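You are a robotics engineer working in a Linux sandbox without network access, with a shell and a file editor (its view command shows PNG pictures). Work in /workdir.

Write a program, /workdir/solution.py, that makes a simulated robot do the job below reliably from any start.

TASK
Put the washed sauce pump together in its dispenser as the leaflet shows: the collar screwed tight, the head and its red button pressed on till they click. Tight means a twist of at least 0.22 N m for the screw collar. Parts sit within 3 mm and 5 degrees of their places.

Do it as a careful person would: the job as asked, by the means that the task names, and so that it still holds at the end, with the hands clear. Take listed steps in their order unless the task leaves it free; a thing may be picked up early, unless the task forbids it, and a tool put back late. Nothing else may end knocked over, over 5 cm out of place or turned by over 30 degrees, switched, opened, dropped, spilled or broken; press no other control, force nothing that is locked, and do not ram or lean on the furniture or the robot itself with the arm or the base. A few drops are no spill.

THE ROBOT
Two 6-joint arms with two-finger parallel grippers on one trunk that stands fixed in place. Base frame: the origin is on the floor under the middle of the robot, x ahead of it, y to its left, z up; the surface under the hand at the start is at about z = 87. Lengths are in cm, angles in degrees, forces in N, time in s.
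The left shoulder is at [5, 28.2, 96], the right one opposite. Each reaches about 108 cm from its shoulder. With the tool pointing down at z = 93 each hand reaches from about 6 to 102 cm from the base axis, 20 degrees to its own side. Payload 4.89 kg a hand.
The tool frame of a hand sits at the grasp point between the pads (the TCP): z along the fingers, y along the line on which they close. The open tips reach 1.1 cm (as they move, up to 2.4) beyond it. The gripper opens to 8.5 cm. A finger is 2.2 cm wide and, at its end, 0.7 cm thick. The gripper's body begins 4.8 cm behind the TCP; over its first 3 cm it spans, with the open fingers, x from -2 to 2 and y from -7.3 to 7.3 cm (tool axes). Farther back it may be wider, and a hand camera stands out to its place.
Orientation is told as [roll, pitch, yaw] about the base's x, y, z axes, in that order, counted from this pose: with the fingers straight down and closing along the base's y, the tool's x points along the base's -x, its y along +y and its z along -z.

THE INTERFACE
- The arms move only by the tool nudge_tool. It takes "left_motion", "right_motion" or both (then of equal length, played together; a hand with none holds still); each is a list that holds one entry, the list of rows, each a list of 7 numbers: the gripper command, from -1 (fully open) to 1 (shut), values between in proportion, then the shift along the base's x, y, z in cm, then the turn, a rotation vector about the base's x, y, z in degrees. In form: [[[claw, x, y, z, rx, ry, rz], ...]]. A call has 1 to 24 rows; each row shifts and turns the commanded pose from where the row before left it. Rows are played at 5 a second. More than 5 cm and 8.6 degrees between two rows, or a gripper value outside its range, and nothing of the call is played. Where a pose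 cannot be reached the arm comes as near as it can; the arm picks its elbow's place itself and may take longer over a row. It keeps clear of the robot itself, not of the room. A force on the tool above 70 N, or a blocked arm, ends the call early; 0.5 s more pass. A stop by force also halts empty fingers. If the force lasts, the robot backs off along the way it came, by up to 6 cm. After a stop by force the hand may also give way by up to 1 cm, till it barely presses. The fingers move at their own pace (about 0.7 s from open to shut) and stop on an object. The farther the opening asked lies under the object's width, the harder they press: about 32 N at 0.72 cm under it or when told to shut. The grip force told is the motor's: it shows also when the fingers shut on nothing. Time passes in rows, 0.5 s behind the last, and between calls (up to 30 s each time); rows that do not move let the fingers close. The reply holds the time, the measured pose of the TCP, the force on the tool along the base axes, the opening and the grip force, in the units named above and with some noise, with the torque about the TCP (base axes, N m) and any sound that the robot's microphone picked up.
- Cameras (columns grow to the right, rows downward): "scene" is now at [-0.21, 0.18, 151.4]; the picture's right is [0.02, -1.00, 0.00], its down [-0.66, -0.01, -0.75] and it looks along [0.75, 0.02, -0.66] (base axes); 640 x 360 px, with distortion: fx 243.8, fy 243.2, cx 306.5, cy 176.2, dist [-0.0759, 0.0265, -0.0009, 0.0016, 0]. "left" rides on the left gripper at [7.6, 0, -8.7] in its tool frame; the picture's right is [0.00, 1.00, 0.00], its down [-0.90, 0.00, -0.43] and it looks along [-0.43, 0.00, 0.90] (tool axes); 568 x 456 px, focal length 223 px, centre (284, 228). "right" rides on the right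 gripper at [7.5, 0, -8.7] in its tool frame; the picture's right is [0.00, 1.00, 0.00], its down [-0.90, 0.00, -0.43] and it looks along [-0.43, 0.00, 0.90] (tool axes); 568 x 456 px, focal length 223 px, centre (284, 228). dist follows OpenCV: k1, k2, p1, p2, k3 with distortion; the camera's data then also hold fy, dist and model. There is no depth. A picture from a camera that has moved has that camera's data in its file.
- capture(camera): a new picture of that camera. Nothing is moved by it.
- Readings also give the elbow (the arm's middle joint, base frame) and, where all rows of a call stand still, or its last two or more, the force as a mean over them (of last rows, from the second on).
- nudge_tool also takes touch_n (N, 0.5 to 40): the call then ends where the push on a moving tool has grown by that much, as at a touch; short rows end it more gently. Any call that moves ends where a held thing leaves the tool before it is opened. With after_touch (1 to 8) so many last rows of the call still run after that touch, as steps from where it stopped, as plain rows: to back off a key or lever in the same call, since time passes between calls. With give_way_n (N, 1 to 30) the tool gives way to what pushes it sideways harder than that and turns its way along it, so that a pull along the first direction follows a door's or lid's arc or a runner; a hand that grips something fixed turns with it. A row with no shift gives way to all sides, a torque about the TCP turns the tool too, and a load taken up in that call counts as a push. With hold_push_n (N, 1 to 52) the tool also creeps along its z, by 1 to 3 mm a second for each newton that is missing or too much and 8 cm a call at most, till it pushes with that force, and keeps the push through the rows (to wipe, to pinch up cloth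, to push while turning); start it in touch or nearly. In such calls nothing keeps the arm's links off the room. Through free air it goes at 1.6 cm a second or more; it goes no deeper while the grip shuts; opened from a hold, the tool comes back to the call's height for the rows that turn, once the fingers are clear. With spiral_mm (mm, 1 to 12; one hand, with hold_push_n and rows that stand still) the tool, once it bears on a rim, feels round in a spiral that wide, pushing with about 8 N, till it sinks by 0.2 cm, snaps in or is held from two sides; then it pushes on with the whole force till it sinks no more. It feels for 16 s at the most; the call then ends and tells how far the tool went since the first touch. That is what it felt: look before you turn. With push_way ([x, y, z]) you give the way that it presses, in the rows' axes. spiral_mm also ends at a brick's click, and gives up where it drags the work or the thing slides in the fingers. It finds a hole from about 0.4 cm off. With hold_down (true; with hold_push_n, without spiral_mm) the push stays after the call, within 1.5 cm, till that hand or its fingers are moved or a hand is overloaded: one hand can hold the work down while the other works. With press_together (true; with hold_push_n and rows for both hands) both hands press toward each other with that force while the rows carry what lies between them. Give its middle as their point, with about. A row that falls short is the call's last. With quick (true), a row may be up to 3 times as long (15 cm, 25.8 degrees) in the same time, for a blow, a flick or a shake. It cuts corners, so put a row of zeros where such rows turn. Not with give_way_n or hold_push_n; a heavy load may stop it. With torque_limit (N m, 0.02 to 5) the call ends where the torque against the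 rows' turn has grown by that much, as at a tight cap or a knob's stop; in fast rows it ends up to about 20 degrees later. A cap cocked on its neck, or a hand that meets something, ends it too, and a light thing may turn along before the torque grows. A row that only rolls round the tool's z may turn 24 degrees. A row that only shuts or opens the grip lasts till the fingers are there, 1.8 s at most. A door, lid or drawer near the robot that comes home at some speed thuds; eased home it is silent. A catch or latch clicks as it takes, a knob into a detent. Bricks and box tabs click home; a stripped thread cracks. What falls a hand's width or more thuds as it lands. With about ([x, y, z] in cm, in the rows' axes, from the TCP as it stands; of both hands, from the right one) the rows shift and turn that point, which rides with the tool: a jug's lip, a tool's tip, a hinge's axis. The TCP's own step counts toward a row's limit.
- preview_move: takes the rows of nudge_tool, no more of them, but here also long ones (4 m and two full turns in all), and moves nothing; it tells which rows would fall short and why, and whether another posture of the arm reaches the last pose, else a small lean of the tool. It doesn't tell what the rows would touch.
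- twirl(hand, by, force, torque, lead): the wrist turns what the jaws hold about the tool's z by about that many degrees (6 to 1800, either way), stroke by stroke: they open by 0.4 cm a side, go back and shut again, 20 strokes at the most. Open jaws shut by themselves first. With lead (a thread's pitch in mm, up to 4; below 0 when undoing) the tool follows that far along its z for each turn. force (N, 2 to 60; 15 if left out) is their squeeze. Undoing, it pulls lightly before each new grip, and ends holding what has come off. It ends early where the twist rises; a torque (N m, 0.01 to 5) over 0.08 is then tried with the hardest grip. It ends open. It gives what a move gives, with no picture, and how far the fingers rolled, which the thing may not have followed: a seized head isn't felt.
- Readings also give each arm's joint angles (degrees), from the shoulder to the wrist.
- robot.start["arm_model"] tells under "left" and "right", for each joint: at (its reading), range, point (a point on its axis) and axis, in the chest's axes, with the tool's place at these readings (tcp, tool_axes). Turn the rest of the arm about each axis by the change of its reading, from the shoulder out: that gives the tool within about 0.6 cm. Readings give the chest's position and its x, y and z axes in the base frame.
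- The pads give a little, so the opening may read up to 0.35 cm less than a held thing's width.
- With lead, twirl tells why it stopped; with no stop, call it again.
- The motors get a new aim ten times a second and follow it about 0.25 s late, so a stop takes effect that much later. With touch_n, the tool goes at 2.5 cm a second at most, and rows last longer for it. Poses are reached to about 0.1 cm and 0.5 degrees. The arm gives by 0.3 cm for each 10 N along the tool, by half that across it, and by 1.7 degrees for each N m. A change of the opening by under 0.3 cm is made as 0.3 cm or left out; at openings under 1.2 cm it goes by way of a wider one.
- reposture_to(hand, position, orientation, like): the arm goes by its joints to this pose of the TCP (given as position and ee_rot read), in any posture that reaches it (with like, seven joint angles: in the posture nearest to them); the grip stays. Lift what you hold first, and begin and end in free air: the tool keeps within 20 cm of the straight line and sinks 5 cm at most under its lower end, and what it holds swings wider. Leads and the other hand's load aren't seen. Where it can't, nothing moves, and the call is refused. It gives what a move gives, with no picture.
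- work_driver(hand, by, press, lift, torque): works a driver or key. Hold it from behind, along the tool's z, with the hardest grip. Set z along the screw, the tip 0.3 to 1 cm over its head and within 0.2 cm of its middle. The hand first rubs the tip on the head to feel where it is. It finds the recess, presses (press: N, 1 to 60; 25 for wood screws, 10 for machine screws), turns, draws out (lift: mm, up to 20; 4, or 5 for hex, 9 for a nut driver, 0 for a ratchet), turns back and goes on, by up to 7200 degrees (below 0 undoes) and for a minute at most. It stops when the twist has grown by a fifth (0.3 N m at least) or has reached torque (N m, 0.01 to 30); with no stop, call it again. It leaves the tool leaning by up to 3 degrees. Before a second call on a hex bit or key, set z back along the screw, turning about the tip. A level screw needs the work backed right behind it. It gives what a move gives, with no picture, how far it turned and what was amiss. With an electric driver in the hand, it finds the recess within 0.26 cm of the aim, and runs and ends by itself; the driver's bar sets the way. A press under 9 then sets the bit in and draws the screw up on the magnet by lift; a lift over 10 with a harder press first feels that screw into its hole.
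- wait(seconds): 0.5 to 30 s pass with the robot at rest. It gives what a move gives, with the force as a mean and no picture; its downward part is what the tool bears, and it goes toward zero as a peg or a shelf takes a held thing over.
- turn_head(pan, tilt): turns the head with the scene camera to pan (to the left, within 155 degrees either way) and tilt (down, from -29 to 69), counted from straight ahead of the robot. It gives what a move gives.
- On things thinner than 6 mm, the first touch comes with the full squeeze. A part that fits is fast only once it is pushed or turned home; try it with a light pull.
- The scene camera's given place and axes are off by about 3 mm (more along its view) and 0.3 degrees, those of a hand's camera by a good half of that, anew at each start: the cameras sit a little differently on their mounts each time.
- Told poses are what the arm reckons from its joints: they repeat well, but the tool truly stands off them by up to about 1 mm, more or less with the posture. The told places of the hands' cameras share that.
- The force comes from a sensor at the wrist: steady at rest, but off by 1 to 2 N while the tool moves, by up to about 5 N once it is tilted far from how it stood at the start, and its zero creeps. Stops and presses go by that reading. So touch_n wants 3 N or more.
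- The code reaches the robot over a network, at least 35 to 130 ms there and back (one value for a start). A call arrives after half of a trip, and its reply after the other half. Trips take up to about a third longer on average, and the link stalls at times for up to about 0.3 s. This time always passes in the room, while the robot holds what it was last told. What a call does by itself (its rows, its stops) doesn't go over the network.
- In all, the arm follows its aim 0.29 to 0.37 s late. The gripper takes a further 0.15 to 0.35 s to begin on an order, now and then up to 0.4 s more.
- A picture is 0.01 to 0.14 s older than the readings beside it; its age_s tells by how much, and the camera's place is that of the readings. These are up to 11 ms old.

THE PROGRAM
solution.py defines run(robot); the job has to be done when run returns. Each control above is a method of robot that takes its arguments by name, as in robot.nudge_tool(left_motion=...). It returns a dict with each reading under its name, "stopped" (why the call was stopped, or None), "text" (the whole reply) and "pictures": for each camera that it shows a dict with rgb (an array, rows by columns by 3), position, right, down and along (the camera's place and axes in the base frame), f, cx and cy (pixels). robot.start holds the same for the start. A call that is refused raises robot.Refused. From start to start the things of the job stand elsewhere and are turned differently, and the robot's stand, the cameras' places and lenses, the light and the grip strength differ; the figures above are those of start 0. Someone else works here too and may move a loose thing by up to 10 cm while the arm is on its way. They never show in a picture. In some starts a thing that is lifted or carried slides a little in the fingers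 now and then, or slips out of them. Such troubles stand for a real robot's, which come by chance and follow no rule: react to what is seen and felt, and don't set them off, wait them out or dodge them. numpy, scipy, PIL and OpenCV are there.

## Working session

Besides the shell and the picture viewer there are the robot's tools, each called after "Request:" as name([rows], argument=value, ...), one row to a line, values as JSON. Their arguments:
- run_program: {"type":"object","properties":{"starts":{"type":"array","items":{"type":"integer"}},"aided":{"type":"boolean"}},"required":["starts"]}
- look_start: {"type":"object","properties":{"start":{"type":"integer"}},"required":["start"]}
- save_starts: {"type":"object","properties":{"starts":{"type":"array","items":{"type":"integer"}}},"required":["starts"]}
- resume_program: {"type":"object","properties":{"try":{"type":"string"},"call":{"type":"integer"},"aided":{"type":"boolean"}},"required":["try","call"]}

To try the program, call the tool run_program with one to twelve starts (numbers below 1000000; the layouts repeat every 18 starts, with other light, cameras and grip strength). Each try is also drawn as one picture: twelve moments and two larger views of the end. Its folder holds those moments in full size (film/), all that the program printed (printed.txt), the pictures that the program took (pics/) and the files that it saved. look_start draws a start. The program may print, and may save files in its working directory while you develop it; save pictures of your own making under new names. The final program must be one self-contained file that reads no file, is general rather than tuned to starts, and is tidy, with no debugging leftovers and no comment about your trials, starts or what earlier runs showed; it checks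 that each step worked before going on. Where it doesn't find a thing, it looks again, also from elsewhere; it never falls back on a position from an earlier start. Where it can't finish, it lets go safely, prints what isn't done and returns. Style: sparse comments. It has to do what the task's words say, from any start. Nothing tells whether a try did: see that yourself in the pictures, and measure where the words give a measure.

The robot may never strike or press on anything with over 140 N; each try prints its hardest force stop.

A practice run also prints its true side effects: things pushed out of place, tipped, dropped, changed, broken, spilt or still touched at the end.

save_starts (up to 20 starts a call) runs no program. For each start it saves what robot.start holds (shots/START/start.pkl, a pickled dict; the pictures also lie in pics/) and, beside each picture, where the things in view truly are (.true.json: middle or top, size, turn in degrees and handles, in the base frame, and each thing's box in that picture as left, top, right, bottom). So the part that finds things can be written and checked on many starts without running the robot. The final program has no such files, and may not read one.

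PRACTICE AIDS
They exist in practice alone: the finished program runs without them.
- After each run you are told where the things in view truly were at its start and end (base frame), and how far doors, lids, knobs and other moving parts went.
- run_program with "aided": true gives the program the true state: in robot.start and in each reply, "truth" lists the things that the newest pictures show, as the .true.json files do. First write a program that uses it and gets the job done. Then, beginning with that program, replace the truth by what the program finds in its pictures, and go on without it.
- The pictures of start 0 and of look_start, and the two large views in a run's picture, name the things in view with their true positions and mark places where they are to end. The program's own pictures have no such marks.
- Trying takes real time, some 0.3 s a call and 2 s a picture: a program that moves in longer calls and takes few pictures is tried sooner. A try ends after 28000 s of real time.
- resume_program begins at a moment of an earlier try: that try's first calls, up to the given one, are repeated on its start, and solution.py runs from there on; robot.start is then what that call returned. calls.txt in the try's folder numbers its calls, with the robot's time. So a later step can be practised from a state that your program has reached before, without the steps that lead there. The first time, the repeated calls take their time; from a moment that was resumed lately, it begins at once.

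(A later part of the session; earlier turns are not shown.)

```bash
cd /workdir; ls; wc -l src/*; cat dev.sh build.sh; cat src/a_geometry.py src/b_parts.py
```

```text
__pycache__
build.sh
cal.py
cal2.py
dev.sh
ds.py
exp_common.py
hough.py
lib0.py
lib1.py
mont.py
pics
rect.py
runs
shots
solution.py
src
start0
t1.py
t10.py
t11.py
t12.py
t2.py
t3.py
t4.py
t5.py
t6.py
t7.py
t8.py
t9.py
tab.py
tab2.py
tab3.py
tab4.py
tab5.py
v
vt.py
  228 src/a_geometry.py
   49 src/b_parts.py
  267 src/c_vision.py
  151 src/d_motion.py
  186 src/e_scene.py
  112 src/f_plan.py
  438 src/g_job.py
   71 src/x_collect.py
   87 src/x_dev.py
   20 src/x_room.py
   19 src/x_truth.py
 1628 total
#!/bin/bash
cd /workdir; ./build.sh a_geometry.py b_parts.py c_vision.py d_motion.py e_scene.py f_plan.py g_job.py x_truth.py x_dev.py "$@"
#!/bin/bash
cd /workdir/src; cat "$@" > ../solution.py; python3 -m py_compile ../solution.py
"""Puts the sauce pump together in its dispenser. Lengths are in cm, angles in degrees, forces in N."""
import functools
import itertools
from dataclasses import dataclass

import cv2
import numpy as np
from scipy import ndimage
from scipy.spatial.transform import Rotation

X, Y, Z = np.eye(3)
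DOWN = np.diag([-1.0, 1.0, -1.0])


class Trouble(Exception):
    """A step did not work out."""


# ---------------------------------------------------------------- geometry

def norm(v):
    return np.sqrt(np.sum(np.square(v), axis=-1))


def unit(v):
    return np.asarray(v) / np.maximum(norm(v), 1e-9)[..., None]


def dot(a, b):
    return np.sum(a * b, axis=-1)


def turn(axis, angle):
    return cv2.Rodrigues(np.asarray(axis, float) * np.radians(angle))[0]


def turn_vector(matrix):
    return Rotation.from_matrix(matrix).as_rotvec(degrees=True)


def angle_between(a, b):
    return np.degrees(np.arccos(np.clip(dot(a, b), -1, 1)))


def swing(a, b):
    """The shortest turn that takes direction a to b."""
    axis = np.cross(a, b)
    if norm(axis) < 1e-6:
        axis = np.cross(a, X if abs(a[0]) < 0.9 else Y)
    return turn(unit(axis), angle_between(a, b))


def heading(angle):
    angle = np.radians(angle)
    return np.stack([np.cos(angle), np.sin(angle), 0 * angle], -1)


def bearing(v):
    return np.degrees(np.arctan2(v[..., 1], v[..., 0]))


def wrap(angle):
    return (angle + 180) % 360 - 180


def ramp(values, low, high):
    return np.clip((values - low) / (high - low), 0, 1)


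class Pose:
    """A place and a turn, or a row of them."""

    def __init__(self, p=(0, 0, 0), R=np.eye(3)):
        rows = np.broadcast_shapes(np.shape(p)[:-1], np.shape(R)[:-2])
        self.p, self.R = np.broadcast_to(np.array(p, float), (*rows, 3)), np.broadcast_to(R, (*rows, 3, 3))
        self.x, self.y, self.z = self.R[..., 0], self.R[..., 1], self.R[..., 2]

    @staticmethod
    def row(poses):
        return Pose([pose.p for pose in poses], np.array([pose.R for pose in poses]))

    def __getitem__(self, index):
        return Pose(self.p[index], self.R[index])

    def __matmul__(self, other):
        if isinstance(other, Pose):
            return Pose(self.p + (self.R @ other.p[..., None])[..., 0], self.R @ other.R)
        return np.asarray(other) @ self.R.swapaxes(-1, -2) + (self.p if self.p.ndim == 1 else self.p[:, None])

    def inverse(self):
        return Pose(-self.p @ self.R, self.R.T)

    def local(self, points):
        return (points - self.p) @ self.R

    def shifted(self, by):
        return Pose(self.p + by, self.R)

    def backed(self, by):
        return self.shifted(-by * self.z)

    def turned(self, R, about):
        return Pose(about + R @ (self.p - about), R @ self.R)

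    @property
    def tilt(self):
        return angle_between(self.z, Z)


def lookup(image, x, y):
    """Bilinear samples of an image; beyond its border, the border's values."""
    count = x.size
    maps = np.zeros((2, -(-max(count, 1) // 256) * 256), np.float32)
    maps[0, :count], maps[1, :count] = x.ravel(), y.ravel()
    values = cv2.remap(image, maps[0].reshape(-1, 256), maps[1].reshape(-1, 256), cv2.INTER_LINEAR,
                       borderMode=cv2.BORDER_REPLICATE)
    return values.reshape(-1, *image.shape[2:])[:count].reshape(x.shape + image.shape[2:])


class Lathe:
    """A solid of revolution about z, from its outline of (radius, height) corners, counter-clockwise.

    Its edge samples are rows of: point, normals of the two faces that meet there, and the tangent of a
    crease (zero on a smooth surface)."""
    CELL, MARGIN = 0.05, 5.0

    def __init__(self, outline, colour=None):
        self.colour = colour
        corners = np.array(outline, float)
        sides = np.roll(corners, -1, 0) - corners
        normals = unit(sides[:, ::-1] * [1, -1])
        real = corners[:, 0] + np.roll(corners[:, 0], -1) > 0
        self.low = corners[:, 1].min() - self.MARGIN
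        r, z = np.meshgrid(np.arange(0, corners[:, 0].max() + self.MARGIN, self.CELL),
                           np.arange(self.low, corners[:, 1].max() + self.MARGIN, self.CELL))
        grid = np.dstack([r + 1e-6, z + 1e-6])
        distance, inside, samples = np.full(r.shape, np.inf), np.zeros(r.shape, bool), []
        for i in np.flatnonzero(real):
            corner, side, normal, before = corners[i], sides[i], normals[i], normals[i - 1]
            offset = grid - corner
            share = np.clip(offset @ side / (side @ side), 0, 1)
            distance = np.minimum(distance, norm(offset - share[..., None] * side))
            if side[1]:
                share = offset[..., 1] / side[1]
                inside ^= (share >= 0) & (share < 1) & (offset[..., 0] < share * side[0])
            if corner[0] > 0:
                count = int(np.clip(24 * corner[0], 20, 72))
                samples.append(self.circle(corner, before, normal, count, 0, normal @ before < 0.9))
            if abs(normal[0]) > 0.2:
                count = int(np.ceil(norm(side) / 0.3))
                samples += [self.circle(corner + side * (k + 0.5) / count, normal, normal, 40, 4.5, False)
                            for k in range(count)]
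        self.field = np.where(inside, -distance, distance).astype(np.float32)
        self.samples = np.concatenate(samples)

    @staticmethod
    def circle(corner, first, second, count, spread, crease):
        def spun(rz, angles):
            return np.stack([rz[0] * np.cos(angles), rz[0] * np.sin(angles), np.full(count, rz[1])], -1)
        angles, spread = np.arange(count) * 2 * np.pi / count, np.radians(spread)
        return np.stack([spun(corner, angles), spun(first, angles - spread), spun(second, angles + spread),
                         spun((float(crease), 0), angles + np.pi / 2)], 1)

    def distance(self, points):
        r, z = np.hypot(points[..., 0], points[..., 1]) / self.CELL, (points[..., 2] - self.low) / self.CELL
        rows, columns = self.field.shape
        beyond = np.maximum(np.maximum(r - columns, z - rows), np.maximum(-z, 0))
        return lookup(self.field, r, z) + self.CELL * beyond


class Block:
    """A box between two corners, with edge samples round its top and bottom."""

    def __init__(self, low, high, colour=None, bevel=(0, 0, 0)):
        self.colour = colour
        self.middle, self.half = np.add(low, high) / 2, np.subtract(high, low) / 2
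        self.samples = np.array([
            [self.middle + (out + face + along * share) * (self.half - bevel), face, out, along]
            for face in (Z, -Z) for out, along in ((X, Y), (-X, Y), (Y, X), (-Y, X))
            for share in np.linspace(-0.96, 0.96, int(2 * along @ self.half))])

    def distance(self, points):
        over = np.abs(points - self.middle) - self.half
        return norm(np.maximum(over, 0)) + np.minimum(over.max(-1), 0)


class Shape:
    """Solids, each at its pose in the shape's frame."""

    def __init__(self, *pieces):
        self.pieces = [piece if isinstance(piece, tuple) else (piece, Pose()) for piece in pieces]
        self.samples = np.concatenate([solid.samples @ pose.R.T + np.outer([1, 0, 0, 0], pose.p)
                                       for solid, pose in self.pieces])
        self.colours = np.concatenate([[solid.colour or ''] * len(solid.samples) for solid, _ in self.pieces])
        points = self.samples[:, 0]
        self.height = points[:, 2].max()
        self.middle = (points.min(0) + points.max(0)) / 2
        self.radius = norm(points - self.middle).max()
        self.skin = points[np.unique(np.round(points / 0.7), axis=0, return_index=True)[1]]

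    def distance(self, points):
        return np.min([solid.distance(pose.local(points)) for solid, pose in self.pieces], 0)

    def joined(self, other, at):
        return Shape(*self.pieces, *[(solid, at @ pose) for solid, pose in other.pieces])


@dataclass
class Thing:
    shape: Shape
    pose: Pose

    @property
    def middle(self):
        return self.pose @ self.shape.middle

    def distance(self, points):
        return self.shape.distance(self.pose.local(points))


def clearance(things, points, radii=0.0):
    """How far each of some balls stays off the things and the counter."""
    gaps = points[..., 2] - COUNTER
    for thing in things:
        near = norm(points - thing.middle) - radii < thing.shape.radius + 3
        if near.any():
            gaps[near] = np.minimum(gaps[near], thing.distance(points[near]))
    return gaps - radii


# ---------------------------------------------------------------- the things of the job

COUNTER = 87.0
BOARD_TOP = COUNTER + 0.8


def tube(inner, outer, low, high, colour=None):
    return Lathe([(inner, low), (outer, low), (outer, high), (inner, high)], colour)


def rod(start, end, radius, colour):
    way = np.subtract(end, start)
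    return tube(0, radius, 0, norm(way), colour), Pose(start, swing(Z, unit(way)))


def arc(radius, height, middle, first, last, count):
    angles = np.radians(np.linspace(first, last, count))
    return list(zip(np.round(radius * np.cos(angles), 6), middle + height * np.sin(angles)))


DISPENSER = Shape(Lathe([(0, 0), (5.8, 0), (5.8, 0.6), (5.3, 0.9), (5.3, 8.8), (4.9, 9.5), (2.25, 9.9), (2.2, 11.2), (1.74, 11.2),
                         (1.74, 9.0), (4.9, 8.6), (4.9, 0.5), (0, 0.5)]))
SHAPES = {
    'gasket': Shape(Lathe([(1.45, 0), (1.65, 0), (1.65, 0.4), (2.2, 0.4), (2.2, 0.8), (1.45, 0.8)], 'green')),
    'barrel': Shape(Lathe([(0, 0), (1.2, 0), (1.4, 0.3), (1.4, 8.4), (2.22, 8.4), (2.22, 8.8), (1.65, 8.8), (1.65, 9.8),
                           (1.25, 9.8), (1.08, 9.4), (1.08, 0.5), (0, 0.5)], 'white')),
    'ball': Shape(Lathe(arc(0.8, 0.8, 0.8, -90, 90, 13), 'steel')),
    'spring': Shape(tube(0, 1.05, 0, 4.5, 'steel')),
    'plunger': Shape(tube(0, 1.05, 0, 1.3, 'blue'), Lathe([(0, 1.3), (0.6, 1.3), (0.6, 9.2), (0.45, 9.4), (0, 9.4)])),
    'bush': Shape(Lathe([(0.65, 0), (1.0, 0), (1.0, 0.8), (1.6, 0.8), (1.6, 1.8), (0.65, 1.8)], 'orange')),
    'collar': Shape(Lathe([(2.35, 0), (2.75, 0), (2.75, 4.5), (0.74, 4.5), (0.74, 4.1), (2.35, 4.1)], 'black')),
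    'ring': Shape(tube(0.67, 1.25, 0, 1.2, 'yellow')),
    'head': Shape(Lathe([(0.65, 0), (1.7, 0), (1.7, 2.42), (0.5, 2.42), (0.5, 3.1), (0, 3.1), (0, 1.25), (0.65, 1.25)], 'white'),
                  rod((1.5, 0, 1.75), (5.9, 0, 1.75), 0.48, 'white'), rod((5.9, 0, 1.8), (6.5, 0, 0.45), 0.5, 'white')),
    'button': Shape(Lathe([(0.55, 0), (1.48, 0), (1.5, 1.1), (1.1, 1.25), (0.6, 1.36), (0, 1.4), (0, 0.7), (0.55, 0.7)], 'red')),
}
BOARD = Shape(Block((-9, -29, -0.8), (15, 29, 0), 'teal', bevel=(0.03, 0.03, 0.15)))
SOCKETS = [Shape((tube(inner, outer, 0, height), Pose([x, y, 0]))) for x, y, inner, outer, height in (
    (9, 16, 1.45, 1.85, 2.4), (9, 24, 1.1, 1.52, 1.2), (0.5, 24, 0.5, 0.92, 0.8), (0.5, 16, 1.7, 2.1, 0.85),
    (9, -14, 1.15, 1.55, 1.6), (0.5, -11, 1.12, 1.52, 0.9), (9, -20.5, 0, 0.45, 1.2))]
SHEET = Shape((Block((0, -21, -0.1), (30, 21, 0)), Pose(R=turn(Y, -62))))
LEAFLET = Shape((Block((0, -21, -9), (30, 21, 0)), Pose(R=turn(Y, -62))))
# Bottles, shelves and plates, from the board.
KEEP_OUT = [Shape((Block((-5.6, -3, -1), (5.6, 3, 26.4)), Pose([24, -35, 0], turn(Z, -30)))),
            Shape(Block((25, -22, -1), (34, -12, 5))), Shape(Block((33, -32, -1), (42, -22, 24))),
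            Shape(Block((12, -80, 58.5), (50, -23, 70))), Shape(Block((18.5, -23, 59.5), (50, 80, 70))),
            Shape(Block((19.5, 29, 29), (50, 70, 43))), Shape(Block((-12, 47, -1), (40, 75, 6)))]
```

```bash
cd /workdir; cat src/c_vision.py src/d_motion.py
```

```text
# ---------------------------------------------------------------- seeing

RAY_STEPS = np.concatenate([np.geomspace(0.12, 1.7, 14), np.arange(2, 7, 0.3), np.geomspace(7, 17, 8)])
HUES = {'red': (358, 14, 0.5), 'orange': (29, 10, 0.6), 'yellow': (48, 9, 0.55), 'green': (135, 25, 0.5),
        'teal': (196, 12, 0.3), 'blue': (218, 14, 0.55)}


class View:
    """A picture from a hand's camera."""

    def __init__(self, picture, hand):
        self.hand, self.tool, self.width = hand, hand.pose, hand.width
        self.told = Pose(picture['position'], np.array([picture['right'], picture['down'], picture['along']]).T)
        self.focal, self.centre = picture['f'], np.array([picture['cx'], picture['cy']]) - 0.5
        image = cv2.GaussianBlur(picture['rgb'].astype(np.float32) / 255, (0, 0), 0.6)
        pixels = image[::4, ::4].reshape(-1, 3)
        high = pixels.max(1)
        grey = pixels[(high > 0.25) & (high < 0.95) & (pixels.min(1) > 0.75 * high)]
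        cast = np.median(grey / grey.mean(1, keepdims=True), 0) if len(grey) > 200 else np.ones(3)
        self.image = (image / cast).astype(np.float32)
        self.free = self.beside_gripper()
        self.masks = {}

    @property
    def camera(self):
        return self.told @ self.hand.mount

    def project(self, points):
        local = self.camera.local(points)
        return self.centre + self.focal * local[..., :2] / np.maximum(local[..., 2:], 0.5)

    def beside_gripper(self):
        free = np.zeros(self.image.shape[:2], np.uint8)
        free[2:370, 2:-2] = 1
        balls = gripper_balls(self.width)
        for side in (-1, 1):
            own = balls[side * balls[:, 1] > 0]
            for group in (own[own[:, 3] == 0], own[own[:, 3] > 0]):
                points = group[:, None, :3] + (group[:, None, 3:] + 0.12) * np.concatenate([np.eye(3), -np.eye(3)])
                pixels = self.project(self.tool @ points.reshape(-1, 3))
                cv2.fillConvexPoly(free, cv2.convexHull(np.round(pixels).astype(np.int32)), 0)
        return free.astype(np.float32)

    def sample(self, image, pixels):
        return lookup(image, pixels[..., 0], pixels[..., 1])

    def sees(self, points, things=(), anywhere=False):
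        """Whether points are in sight; with anywhere, only the things count and not the gripper or the picture's frame."""
        local = self.tool.local(points)
        gripped = (np.abs(local[..., 1]) < self.width / 2 + 0.05) & (norm(local) < 6) & (local[..., 2] > -3)
        seen = anywhere | gripped | (self.sample(self.free, self.project(points)) > 0.99)
        rays = unit(self.camera.p - points)
        for thing in things:
            offset = thing.middle - points
            near = seen & (norm(offset - np.maximum(dot(offset, rays), 0)[..., None] * rays) < thing.shape.radius)
            if near.any():
                seen[near] = thing.distance(points[near][:, None] + rays[near][:, None] * RAY_STEPS[:, None]).min(1) > -0.03
        return seen

    def mask(self, colour):
        """How much each pixel looks like a colour, from 0 to 1."""
        if colour not in self.masks:
            hue, chroma, value = cv2.split(cv2.cvtColor(self.image, cv2.COLOR_RGB2HSV))
            if colour in HUES:
                middle, span, least = HUES[colour]
                mask = (ramp(np.abs(wrap(hue - middle)), span + 4, span - 2) * ramp(chroma, least - 0.15, least + 0.05)
                        * ramp(value, 0.06, 0.14))
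            elif colour == 'white':
                mask = ramp(chroma, 0.3, 0.15) * ramp(value, 0.2, 0.4)
            elif colour == 'black':
                mask = ramp(chroma * value, 0.09, 0.05) * ramp(value, 0.44, 0.28)
            else:
                mask = self.steel()
            self.masks[colour] = mask.astype(np.float32)
        return self.masks[colour]

    def median(self, size, shrink=1):
        small = (np.clip(self.image[::shrink, ::shrink], 0, 1) * 255).astype(np.uint8)
        return cv2.resize(cv2.medianBlur(small, size), self.image.shape[1::-1]).astype(np.float32) / 255

    def steel(self):
        """Bare steel is grey and glints finely, or is a grey island in the board's blue."""
        def morph(image, operation, size):
            return cv2.morphologyEx(image, operation, cv2.getStructuringElement(cv2.MORPH_ELLIPSE, (size, size)))
        smooth = cv2.GaussianBlur(self.image, (0, 0), 0.7)
        blue = (smooth[..., 2] - smooth[..., 0]) / (smooth.max(2) + 0.03)
        local = self.median(9).mean(2)
        glints = ramp(np.abs(self.image.mean(2) - local) / (local + 0.25), 0.035, 0.09) * ramp(np.abs(blue), 0.36, 0.22)
        speckle = np.sqrt(np.abs(cv2.cornerMinEigenVal(self.image.mean(2), 5))) / (local + 0.25)
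        glints *= ramp(speckle, 0.012, 0.03)
        around = cv2.resize(morph(morph(blue[::2, ::2], cv2.MORPH_OPEN, 3), cv2.MORPH_CLOSE, 27), blue.shape[::-1])
        island = ramp(np.minimum(around, 0.4) - np.abs(blue), 0.06, 0.2)
        mask = morph(morph(np.maximum(glints, island), cv2.MORPH_CLOSE, 7), cv2.MORPH_OPEN, 5)
        return cv2.GaussianBlur(mask, (0, 0), 1)

    def evidence(self, colour):
        """Where a small thing of this colour may be."""
        if colour not in ('white', 'black'):
            return self.mask(colour)
        if 'standing out' not in self.masks:
            self.masks['standing out'] = ramp(norm(self.image - self.median(33, 3)), 0.05, 0.16)
        return self.mask(colour) * self.masks['standing out']

    def beside(self, things):
        """The pixels that show neither the gripper nor these things."""
        free = self.free.copy()
        for thing in things:
            for solid, pose in thing.shape.pieces:
                points = thing.pose @ pose @ solid.samples[:, 0]
                points = points[self.camera.local(points)[:, 2] > 2]
                if len(points):
                    hull = cv2.convexHull(np.round(self.project(points)).astype(np.int32))
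                    cv2.polylines(cv2.fillConvexPoly(free, hull, 0), [hull], True, 0, 4)
        return free


class Edges:
    """The edges that a thing shows in a view: points and outward normals in its own frame."""

    def __init__(self, thing, view, others=(), most=400, anywhere=False):
        shape = thing.shape
        points, first, second, tangents = shape.samples.transpose(1, 0, 2)
        rays = thing.pose.local(view.camera.p) - points
        facing, crease = dot(first, rays) > 0, tangents.any(1)
        rim = facing != (dot(second, rays) > 0)
        chosen = np.flatnonzero(rim | (crease & facing))
        chosen = chosen[::1 + len(chosen) // most]
        outward = unit(first + second)[chosen]
        seen = view.sees(thing.pose @ (points[chosen] + 0.03 * outward), [thing, *others], anywhere)
        chosen, outward = chosen[seen], outward[seen]
        rays = unit(rays[chosen])
        normals = np.where(crease[chosen, None], np.cross(tangents[chosen], rays), outward - rays * dot(outward, rays)[:, None])
        self.points, self.colours = points[chosen], shape.colours[chosen]
        self.normals = unit(normals * np.sign(dot(normals, outward))[:, None])
        behind = (self.points + 0.12 * self.normals)[:, None] - rays[:, None] * RAY_STEPS[:31, None]
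        self.outer = rim[chosen] & (shape.distance(behind) > 0).all(1)
        self.view, self.image = view, view.image
        if 'steel' in shape.colours:
            self.image = 0.2 * view.mask('steel')[..., None]
            self.points, self.colours, self.normals, self.outer = (
                values[self.outer] for values in (self.points, self.colours, self.normals, self.outer))

    def placed(self, pose):
        """The points, their pixels, the edges' normals in the picture and how a shift moves the edges, in pixels."""
        points, camera = pose @ self.points, self.view.camera
        pixels = self.view.project(points)
        normals = self.normals @ pose.R.T
        flat = (normals @ camera.R)[:, :2]
        gain = self.view.focal / np.maximum(norm(flat) * ((points - camera.p) @ camera.z), 0.1)
        return points, pixels, unit(flat), normals * gain[:, None]

    def strength(self, pixels, normals, offsets):
        """The contrast across the edges at offsets from them, and how well the colours there suit."""
        view, across = self.view, normals[:, None]
        along = across[..., ::-1] * [1, -1]
        at = pixels[..., None, :] + offsets[:, None] * across
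        corners = [view.sample(self.image, at + 0.7 * (a * across + b * along)) for a in (1, -1) for b in (1, -1)]
        step = norm(corners[0] + corners[1] - corners[2] - corners[3]) / 2
        skew = norm(corners[0] - corners[1] + corners[2] - corners[3]) / 2
        suits = np.clip(1.2 - skew / (step + 0.005), 0, 1)
        for colour in set(self.colours) - {''}:
            own = self.colours == colour
            inside, outside = (view.sample(view.mask(colour), (at + side * across)[..., own, :, :]) for side in (-1.5, 1.5))
            outer = self.outer[own, None]
            shut_out = np.where(outer, 1 - outside * (0.4 if colour in ('white', 'black') else 1), np.maximum(outside, 0.3))
            suits[..., own, :] *= 0.05 + 0.95 * inside * shut_out
        return step, suits

    def measure(self, pose, scale):
        """How far the picture's edges lie from the model's, with weights."""
        points, pixels, normals, gains = self.placed(pose)
        offsets = np.arange(-np.ceil(4 * scale) - 2, np.ceil(4 * scale) + 3) * 0.5
        step, suits = self.strength(pixels, normals, offsets)
        before, middle, after = step[:, :-2], step[:, 1:-1], step[:, 2:]
        peak = (middle >= before) & (middle > after)
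        found = offsets[1:-1] + 0.25 * (before - after) / np.minimum(before - 2 * middle + after, -1e-6) * peak
        worth = peak * suits[:, 1:-1] * ramp(middle, 0.008, 0.06) * middle ** 0.2 * np.exp(-0.5 * (found / scale) ** 2)
        best = np.arange(len(points)), worth.argmax(1)
        return points, gains, found[best], worth[best] * np.where(self.outer, 1, 0.6)


FREE = (1, 1, 1, 20, 20, 20)
UPRIGHT = (1, 1, 0.003, 0.01, 0.01, 20)
LEVEL = (1, 1, 0.003, 0.01, 0.01, 0.01)


def refine(things, spreads, views, others=(), scales=(3, 2, 1.4, 1, 0.8, 0.8), hands=(), axes=np.eye(3)):
    """Fits the things' poses, and the given hands' camera mounts, to the edges in the views.

    A spread tells how far a pose may be off: three lengths and three angles, along the axes."""
    spread = np.concatenate([*spreads, *[(0.2, 0.2, 0.2, 0.25, 0.25, 0.25)] * len(hands)])
    state = np.concatenate([np.zeros(6 * len(things)), *[(*hand.mount.p, *turn_vector(hand.mount.R)) for hand in hands]])

    def slopes_of(points, gains, centre, frame):
        return np.hstack([gains @ frame, np.radians(np.cross(points - centre, gains) @ frame)])
    for index, scale in enumerate(scales):
        if index % 2 == 0:
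            edges = [(k, Edges(thing, view, [*others, *things[:k], *things[k + 1:]]))
                     for k, thing in enumerate(things) for view in views]
        system, pull = np.diag(spread ** -2.0), -state / spread ** 2
        for k, edge in edges:
            if len(edge.points) < 5:
                continue
            points, gains, misses, weights = edge.measure(things[k].pose, scale)
            slopes = np.zeros((len(points), len(state)))
            slopes[:, 6 * k:6 * k + 6] = slopes_of(points, gains, things[k].middle, axes)
            if edge.view.hand in hands:
                camera, column = edge.view.camera, 6 * (len(things) + hands.index(edge.view.hand))
                slopes[:, column:column + 6] = -slopes_of(points, gains, camera.p, camera.R)
            weighted = slopes.T * weights * 4
            # Blur may swell or shrink a whole outline a little, which must not be taken for distance.
            swell = weighted @ edge.outer / (4 * weights @ edge.outer + 0.3 ** -2)
            weighted -= np.outer(swell, 4 * weights * edge.outer)
            system += weighted @ slopes
            pull += weighted @ misses
        change = np.linalg.solve(system, pull)
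        state += change
        for thing, step in zip(things, change.reshape(-1, 6)):
            thing.pose = thing.pose.turned(turn(axes @ step[3:], 1), thing.middle).shifted(axes @ step[:3])
        for hand, total in zip(hands, state.reshape(-1, 6)[len(things):]):
            hand.mount = Pose(total[:3], turn(total[3:], 1))


def match(thing, views, others=()):
    """How well the views show the thing's edges where they should be, from 0 to 1."""
    total, count = 0.0, 15.0
    for view in views:
        edge = Edges(thing, view, others)
        if len(edge.points):
            total += np.minimum(1.5 * edge.measure(thing.pose, 1.0)[3], np.where(edge.outer, 1, 0.6)).sum()
            count += np.where(edge.outer, 1, 0.6).sum()
    return total / count


def sweep(thing, views, reach, step, yaws=(0,)):
    """The level shift and turn, on a grid, at which a thing's outline shows best, and how well."""
    grid = step * np.arange(-round(reach / step), round(reach / step) + 1)
    shifts = np.array([(x, y, 0) for x in grid for y in grid])
    scores = np.zeros((len(yaws), len(shifts)))
    for view in views:
        edge = Edges(thing, view, most=150, anywhere=True)
        for (score, yaw), colour in itertools.product(zip(scores, yaws), set(edge.colours[edge.outer])):
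            own, pose = edge.outer & (edge.colours == colour), thing.pose.turned(turn(Z, yaw), thing.middle)
            points, normals = pose @ edge.points[own], edge.normals[own] @ pose.R.T
            inner, outer = (view.project(points + shifts[:, None] + side * step * normals) for side in (-0.7, 0.7))
            image = view.evidence(colour) if colour else view.image
            contrast = view.sample(image, inner) - view.sample(image, outer)
            if not colour:
                contrast = ramp(norm(contrast), 0, 0.15)
            score += (contrast * view.sample(view.free, inner) * view.sample(view.free, outer)).sum(1) / edge.outer.sum()
    yaw, shift = np.unravel_index(scores.argmax(), scores.shape)
    return thing.pose.turned(turn(Z, yaws[yaw]), thing.middle).shifted(shifts[shift]), scores.max() / len(views)


def vote(colour, size, points, views, others):
    """Of a grid of points 0.25 cm apart, those where the views agree on a spot of this colour and radius."""
    total, seen = np.zeros((2, *points.shape[:2]), np.float32)
    for view in views:
        pixels, free = view.project(points), view.beside(others)
        total += view.sample(view.evidence(colour) * free, pixels)
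        seen += view.sample(free, pixels)
    share = (total / (seen + 1)) ** 2
    spots = cv2.GaussianBlur(share, (0, 0), 2 * size) - 0.7 * cv2.GaussianBlur(share, (0, 0), 6 * size)
    peaks = (spots == ndimage.maximum_filter(spots, 9)) & (spots > 0.02)
    return list(zip(points[peaks], spots[peaks]))


# ---------------------------------------------------------------- moving

OPEN = 8.5
CRUISE = COUNTER + 12.5
STILL = (0,) * 6


def tip_reach(width):
    """How far the finger tips stand beyond the TCP."""
    return np.sqrt(5.75 ** 2 - (width / 2 - 0.55) ** 2) - 3.3


@functools.cache
def gripper_balls(width):
    """Rows of x, y, z, radius in the tool's frame that cover the gripper."""
    half, tip = width / 2, tip_reach(width)
    pivot, knuckle = np.array([half + 2.55, tip - 5.1]), np.array([5.55 + 0.08 * width, -6.35 - 0.28 * width])
    finger = [(x, half + out, tip - back, 0) for x in (-1.1, 0, 1.1)
              for back, thick in ((0, 0.7), (0.7, 1.25), (1.6, 1.3), (2.6, 1.3), (3.6, 1.3)) for out in (0, thick)]
    for x in (-1, 1):
        finger += [(0.6 * x, half + 1.6, tip - 4.1, 0.8), (1.1 * x, *pivot, 0.95),
                   (1.3 * x, *(pivot + (1.3, -7.7)) / 2, 0.8)]
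        finger += [(0.6 * x, *(pivot + share * (knuckle - pivot)), 0.9) for share in (0.35, 0.7, 1)]
    body = [(0, 0, -10.3, 3.8), (0, 0, -14, 4.3), (0, 0, -18, 4.3), (0, 0, -24.2, 6.3), (7.7, 0, -9.2, 1.9), (5.5, 0, -11.5, 1.7)]
    return np.concatenate([finger, np.multiply(finger, [1, -1, 1, 1]), body])


class Hand:
    UPPER_ARM, FOREARM, OFFSET, WRIST, TOOL = 42.5, 39.2, 13.3, 10.0, 24.2

    def __init__(self, robot, side):
        self.robot, self.side = robot, side
        self.sign = 1 if side == 'left' else -1
        self.base = np.add(robot.start['chest position'], robot.start['arm_model'][side]['point'][0])
        self.mount = Pose()
        self.opening = OPEN
        self.load = None
        self.read(robot.start)

    def read(self, reply):
        def reading(name):
            return np.array(reply[f'{self.side}_{name}'], float)
        self.pose = Pose(reading('position'), Rotation.from_euler('xyz', reading('ee_rot'), degrees=True).as_matrix() @ DOWN)
        self.force, self.torque = reading('contact_force'), reading('torque')
        self.width, self.squeeze = float(reading('gripper_width')), float(reading('gripper_force'))
        self.reply = reply

    def wrist(self, position, axis):
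        """For a TCP and tool axis: the arm's sideways axis, the tool's x at zero roll and the forearm's end."""
        centre = position - self.TOOL * axis
        way = centre - self.base
        across = heading(90 + bearing(way) + self.sign * np.degrees(np.arcsin(np.minimum(1, self.OFFSET / norm(way[..., :2])))))
        link = unit(np.cross(axis, across))
        return across, -link, centre - self.WRIST * link + self.sign * self.OFFSET * across

    def roll(self, pose):
        zero = self.wrist(pose.p, pose.z)[1]
        return np.degrees(np.arctan2(dot(np.cross(pose.x, zero), pose.z), dot(pose.x, zero)))

    def rolled(self, position, axis, roll):
        x = turn(axis, -roll) @ self.wrist(position, axis)[1]
        return Pose(position, np.array([x, np.cross(axis, x), axis]).T)

    def slack(self, pose):
        """How far inside the arm's reach a pose is; below zero, it is not to be had."""
        across, _, end = self.wrist(pose.p, pose.z)
        span = norm(end - self.base)
        return np.min([80.0 - span, span - 22, (170 - abs(self.roll(pose))) / 2, 100 * (0.88 - abs(dot(pose.z, across)))], 0)

    def room(self, poses, things, width):
        """How far the fingers, and the rest of the gripper and the arm, stay off the things at a row of poses."""
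        across, _, end = self.wrist(poses.p, poses.z)
        span, way = np.minimum(norm(end - self.base), 81)[:, None], unit(end - self.base)
        along = (span ** 2 + self.UPPER_ARM ** 2 - self.FOREARM ** 2) / (2 * span)
        elbow = self.base + along * way + np.sqrt(np.maximum(self.UPPER_ARM ** 2 - along ** 2, 0)) * np.cross(way, across)
        arm = ([end - self.sign * across * out for out in (6, self.OFFSET)]
               + [end + share * (elbow - end) for share in (0, 0.2, 0.4, 0.6)])
        balls = gripper_balls(round(width, 2))
        radii = np.concatenate([balls[:, 3], [5.5] * len(arm)])
        gaps = clearance(things, np.concatenate([poses @ balls[:, :3], np.stack(arm, 1)], 1), radii)
        return gaps[:, radii == 0].min(1), gaps[:, radii > 0].min(1)

    def gaps(self, poses, things):
        """The least room that the arm and its load have at a row of poses."""
        room = np.minimum(*self.room(poses, things, self.opening))
        if self.load:
            room = np.minimum(room, clearance(things, poses @ (self.load.pose @ self.load.shape.skin)).min(1))
        return room

    def between(self, start, end, step=3.5, swivel=7.0):
        """Poses from start to end; the wrist rolls the way round that its joint allows."""
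        first, last = self.roll(start), self.roll(end)
        axis, lean = unit(np.cross(start.z, end.z)), angle_between(start.z, end.z)
        count = int(max(1, np.ceil(norm(end.p - start.p) / step), np.ceil(np.hypot(lean, last - first) / swivel)))
        while True:
            poses = [self.rolled(start.p + s * (end.p - start.p), turn(axis, s * lean) @ start.z, first + s * (last - first))
                     for s in np.arange(1, count + 1) / count]
            if max(norm(turn_vector(b.R @ a.R.T)) for a, b in zip([start] + poses, poses)) < 8.3 or count > 100:
                return poses
            count += 1 + count // 4

    def route(self, goal, things):
        """A clear way to the goal: straight if it is near, else over all that may stand on the counter."""
        start = self.pose
        ends = Pose.row([start, goal])
        lowest = (ends @ (self.load.pose @ self.load.shape.skin) if self.load else ends @ [2.4 * Z])[..., 2].min(1)
        floors = ends.p[:, 2] + np.maximum(0, CRUISE - lowest)
        options = [[]] if norm((goal.p - start.p)[:2]) < 7 or lowest.min() >= CRUISE else []
        for rise, draw in itertools.product((0, 3, 6, 10, 15, 21), (0, 6, 12, 20)):
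            over = [Pose([*pose.p[:2], floors.max() + rise], pose.R) for pose in (start, goal)]
            near = [pose.shifted(-draw * unit((pose.p - self.base) * [1, 1, 0])) for pose in over]
            options += [near, [over[0], near[1]], [near[0], over[1]]] if draw else [over]
            if not rise:
                options.append([Pose([*pose.p[:2], floor], pose.R) for pose, floor in zip(near, floors)])
        options.sort(key=lambda vias: norm(np.diff(Pose.row([start, *vias, goal]).p, axis=0)).sum())
        needed = self.gaps(ends, things) - 0.1
        for margin, vias in itertools.product((2.0, 0.8), options):
            stops = [start, *vias, goal]
            if self.slack(Pose.row(stops[1:])).min() < -0.5:
                continue
            legs = [(a, b) for a, b in zip(stops, stops[1:]) if norm(b.p - a.p) > 0.01 or b is goal]
            poses = Pose.row([pose for a, b in legs for pose in self.between(a, b, 1.2, 5)])
            wanted = (needed + 0.12 * margin * norm(poses.p[:, None] - ends.p)).min(1)
            if (self.slack(poses).min() > min(-0.5, self.slack(start) - 0.1)
                    and np.all(self.gaps(poses, things) >= np.minimum(wanted, margin))):
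                return [pose for a, b in legs for pose in self.between(a, b) + [b]]
        raise Trouble('there is no clear way for the arm')

    def play(self, rows, **options):
        """Plays rows of shift and turn, and tells why they were stopped, if they were."""
        claw = float(np.clip(1 - 2 * self.opening / OPEN, -1, 1))
        rows = [[claw, *map(float, row)] for row in rows]
        for first in range(0, len(rows), 24):
            self.read(self.robot.nudge_tool(**{f'{self.side}_motion': [rows[first:first + 24]]}, **options))
            if self.reply['stopped']:
                break
        return self.reply['stopped']

    def follow(self, poses, rest=0, **options):
        rows = [[*(b.p - a.p), *turn_vector(b.R @ a.R.T)] for a, b in zip([self.pose] + poses, poses)]
        return self.play(rows + [STILL] * rest, **options)

    def slide(self, goal, speed=5.0, **options):
        """Goes straight to a pose, at a speed in cm a second."""
        return self.follow(self.between(self.pose, goal, speed / 5, 4.0), **options)

    def grip(self, opening):
        self.opening = float(np.clip(opening, 0, OPEN))
        return self.play([STILL] * 3)
```

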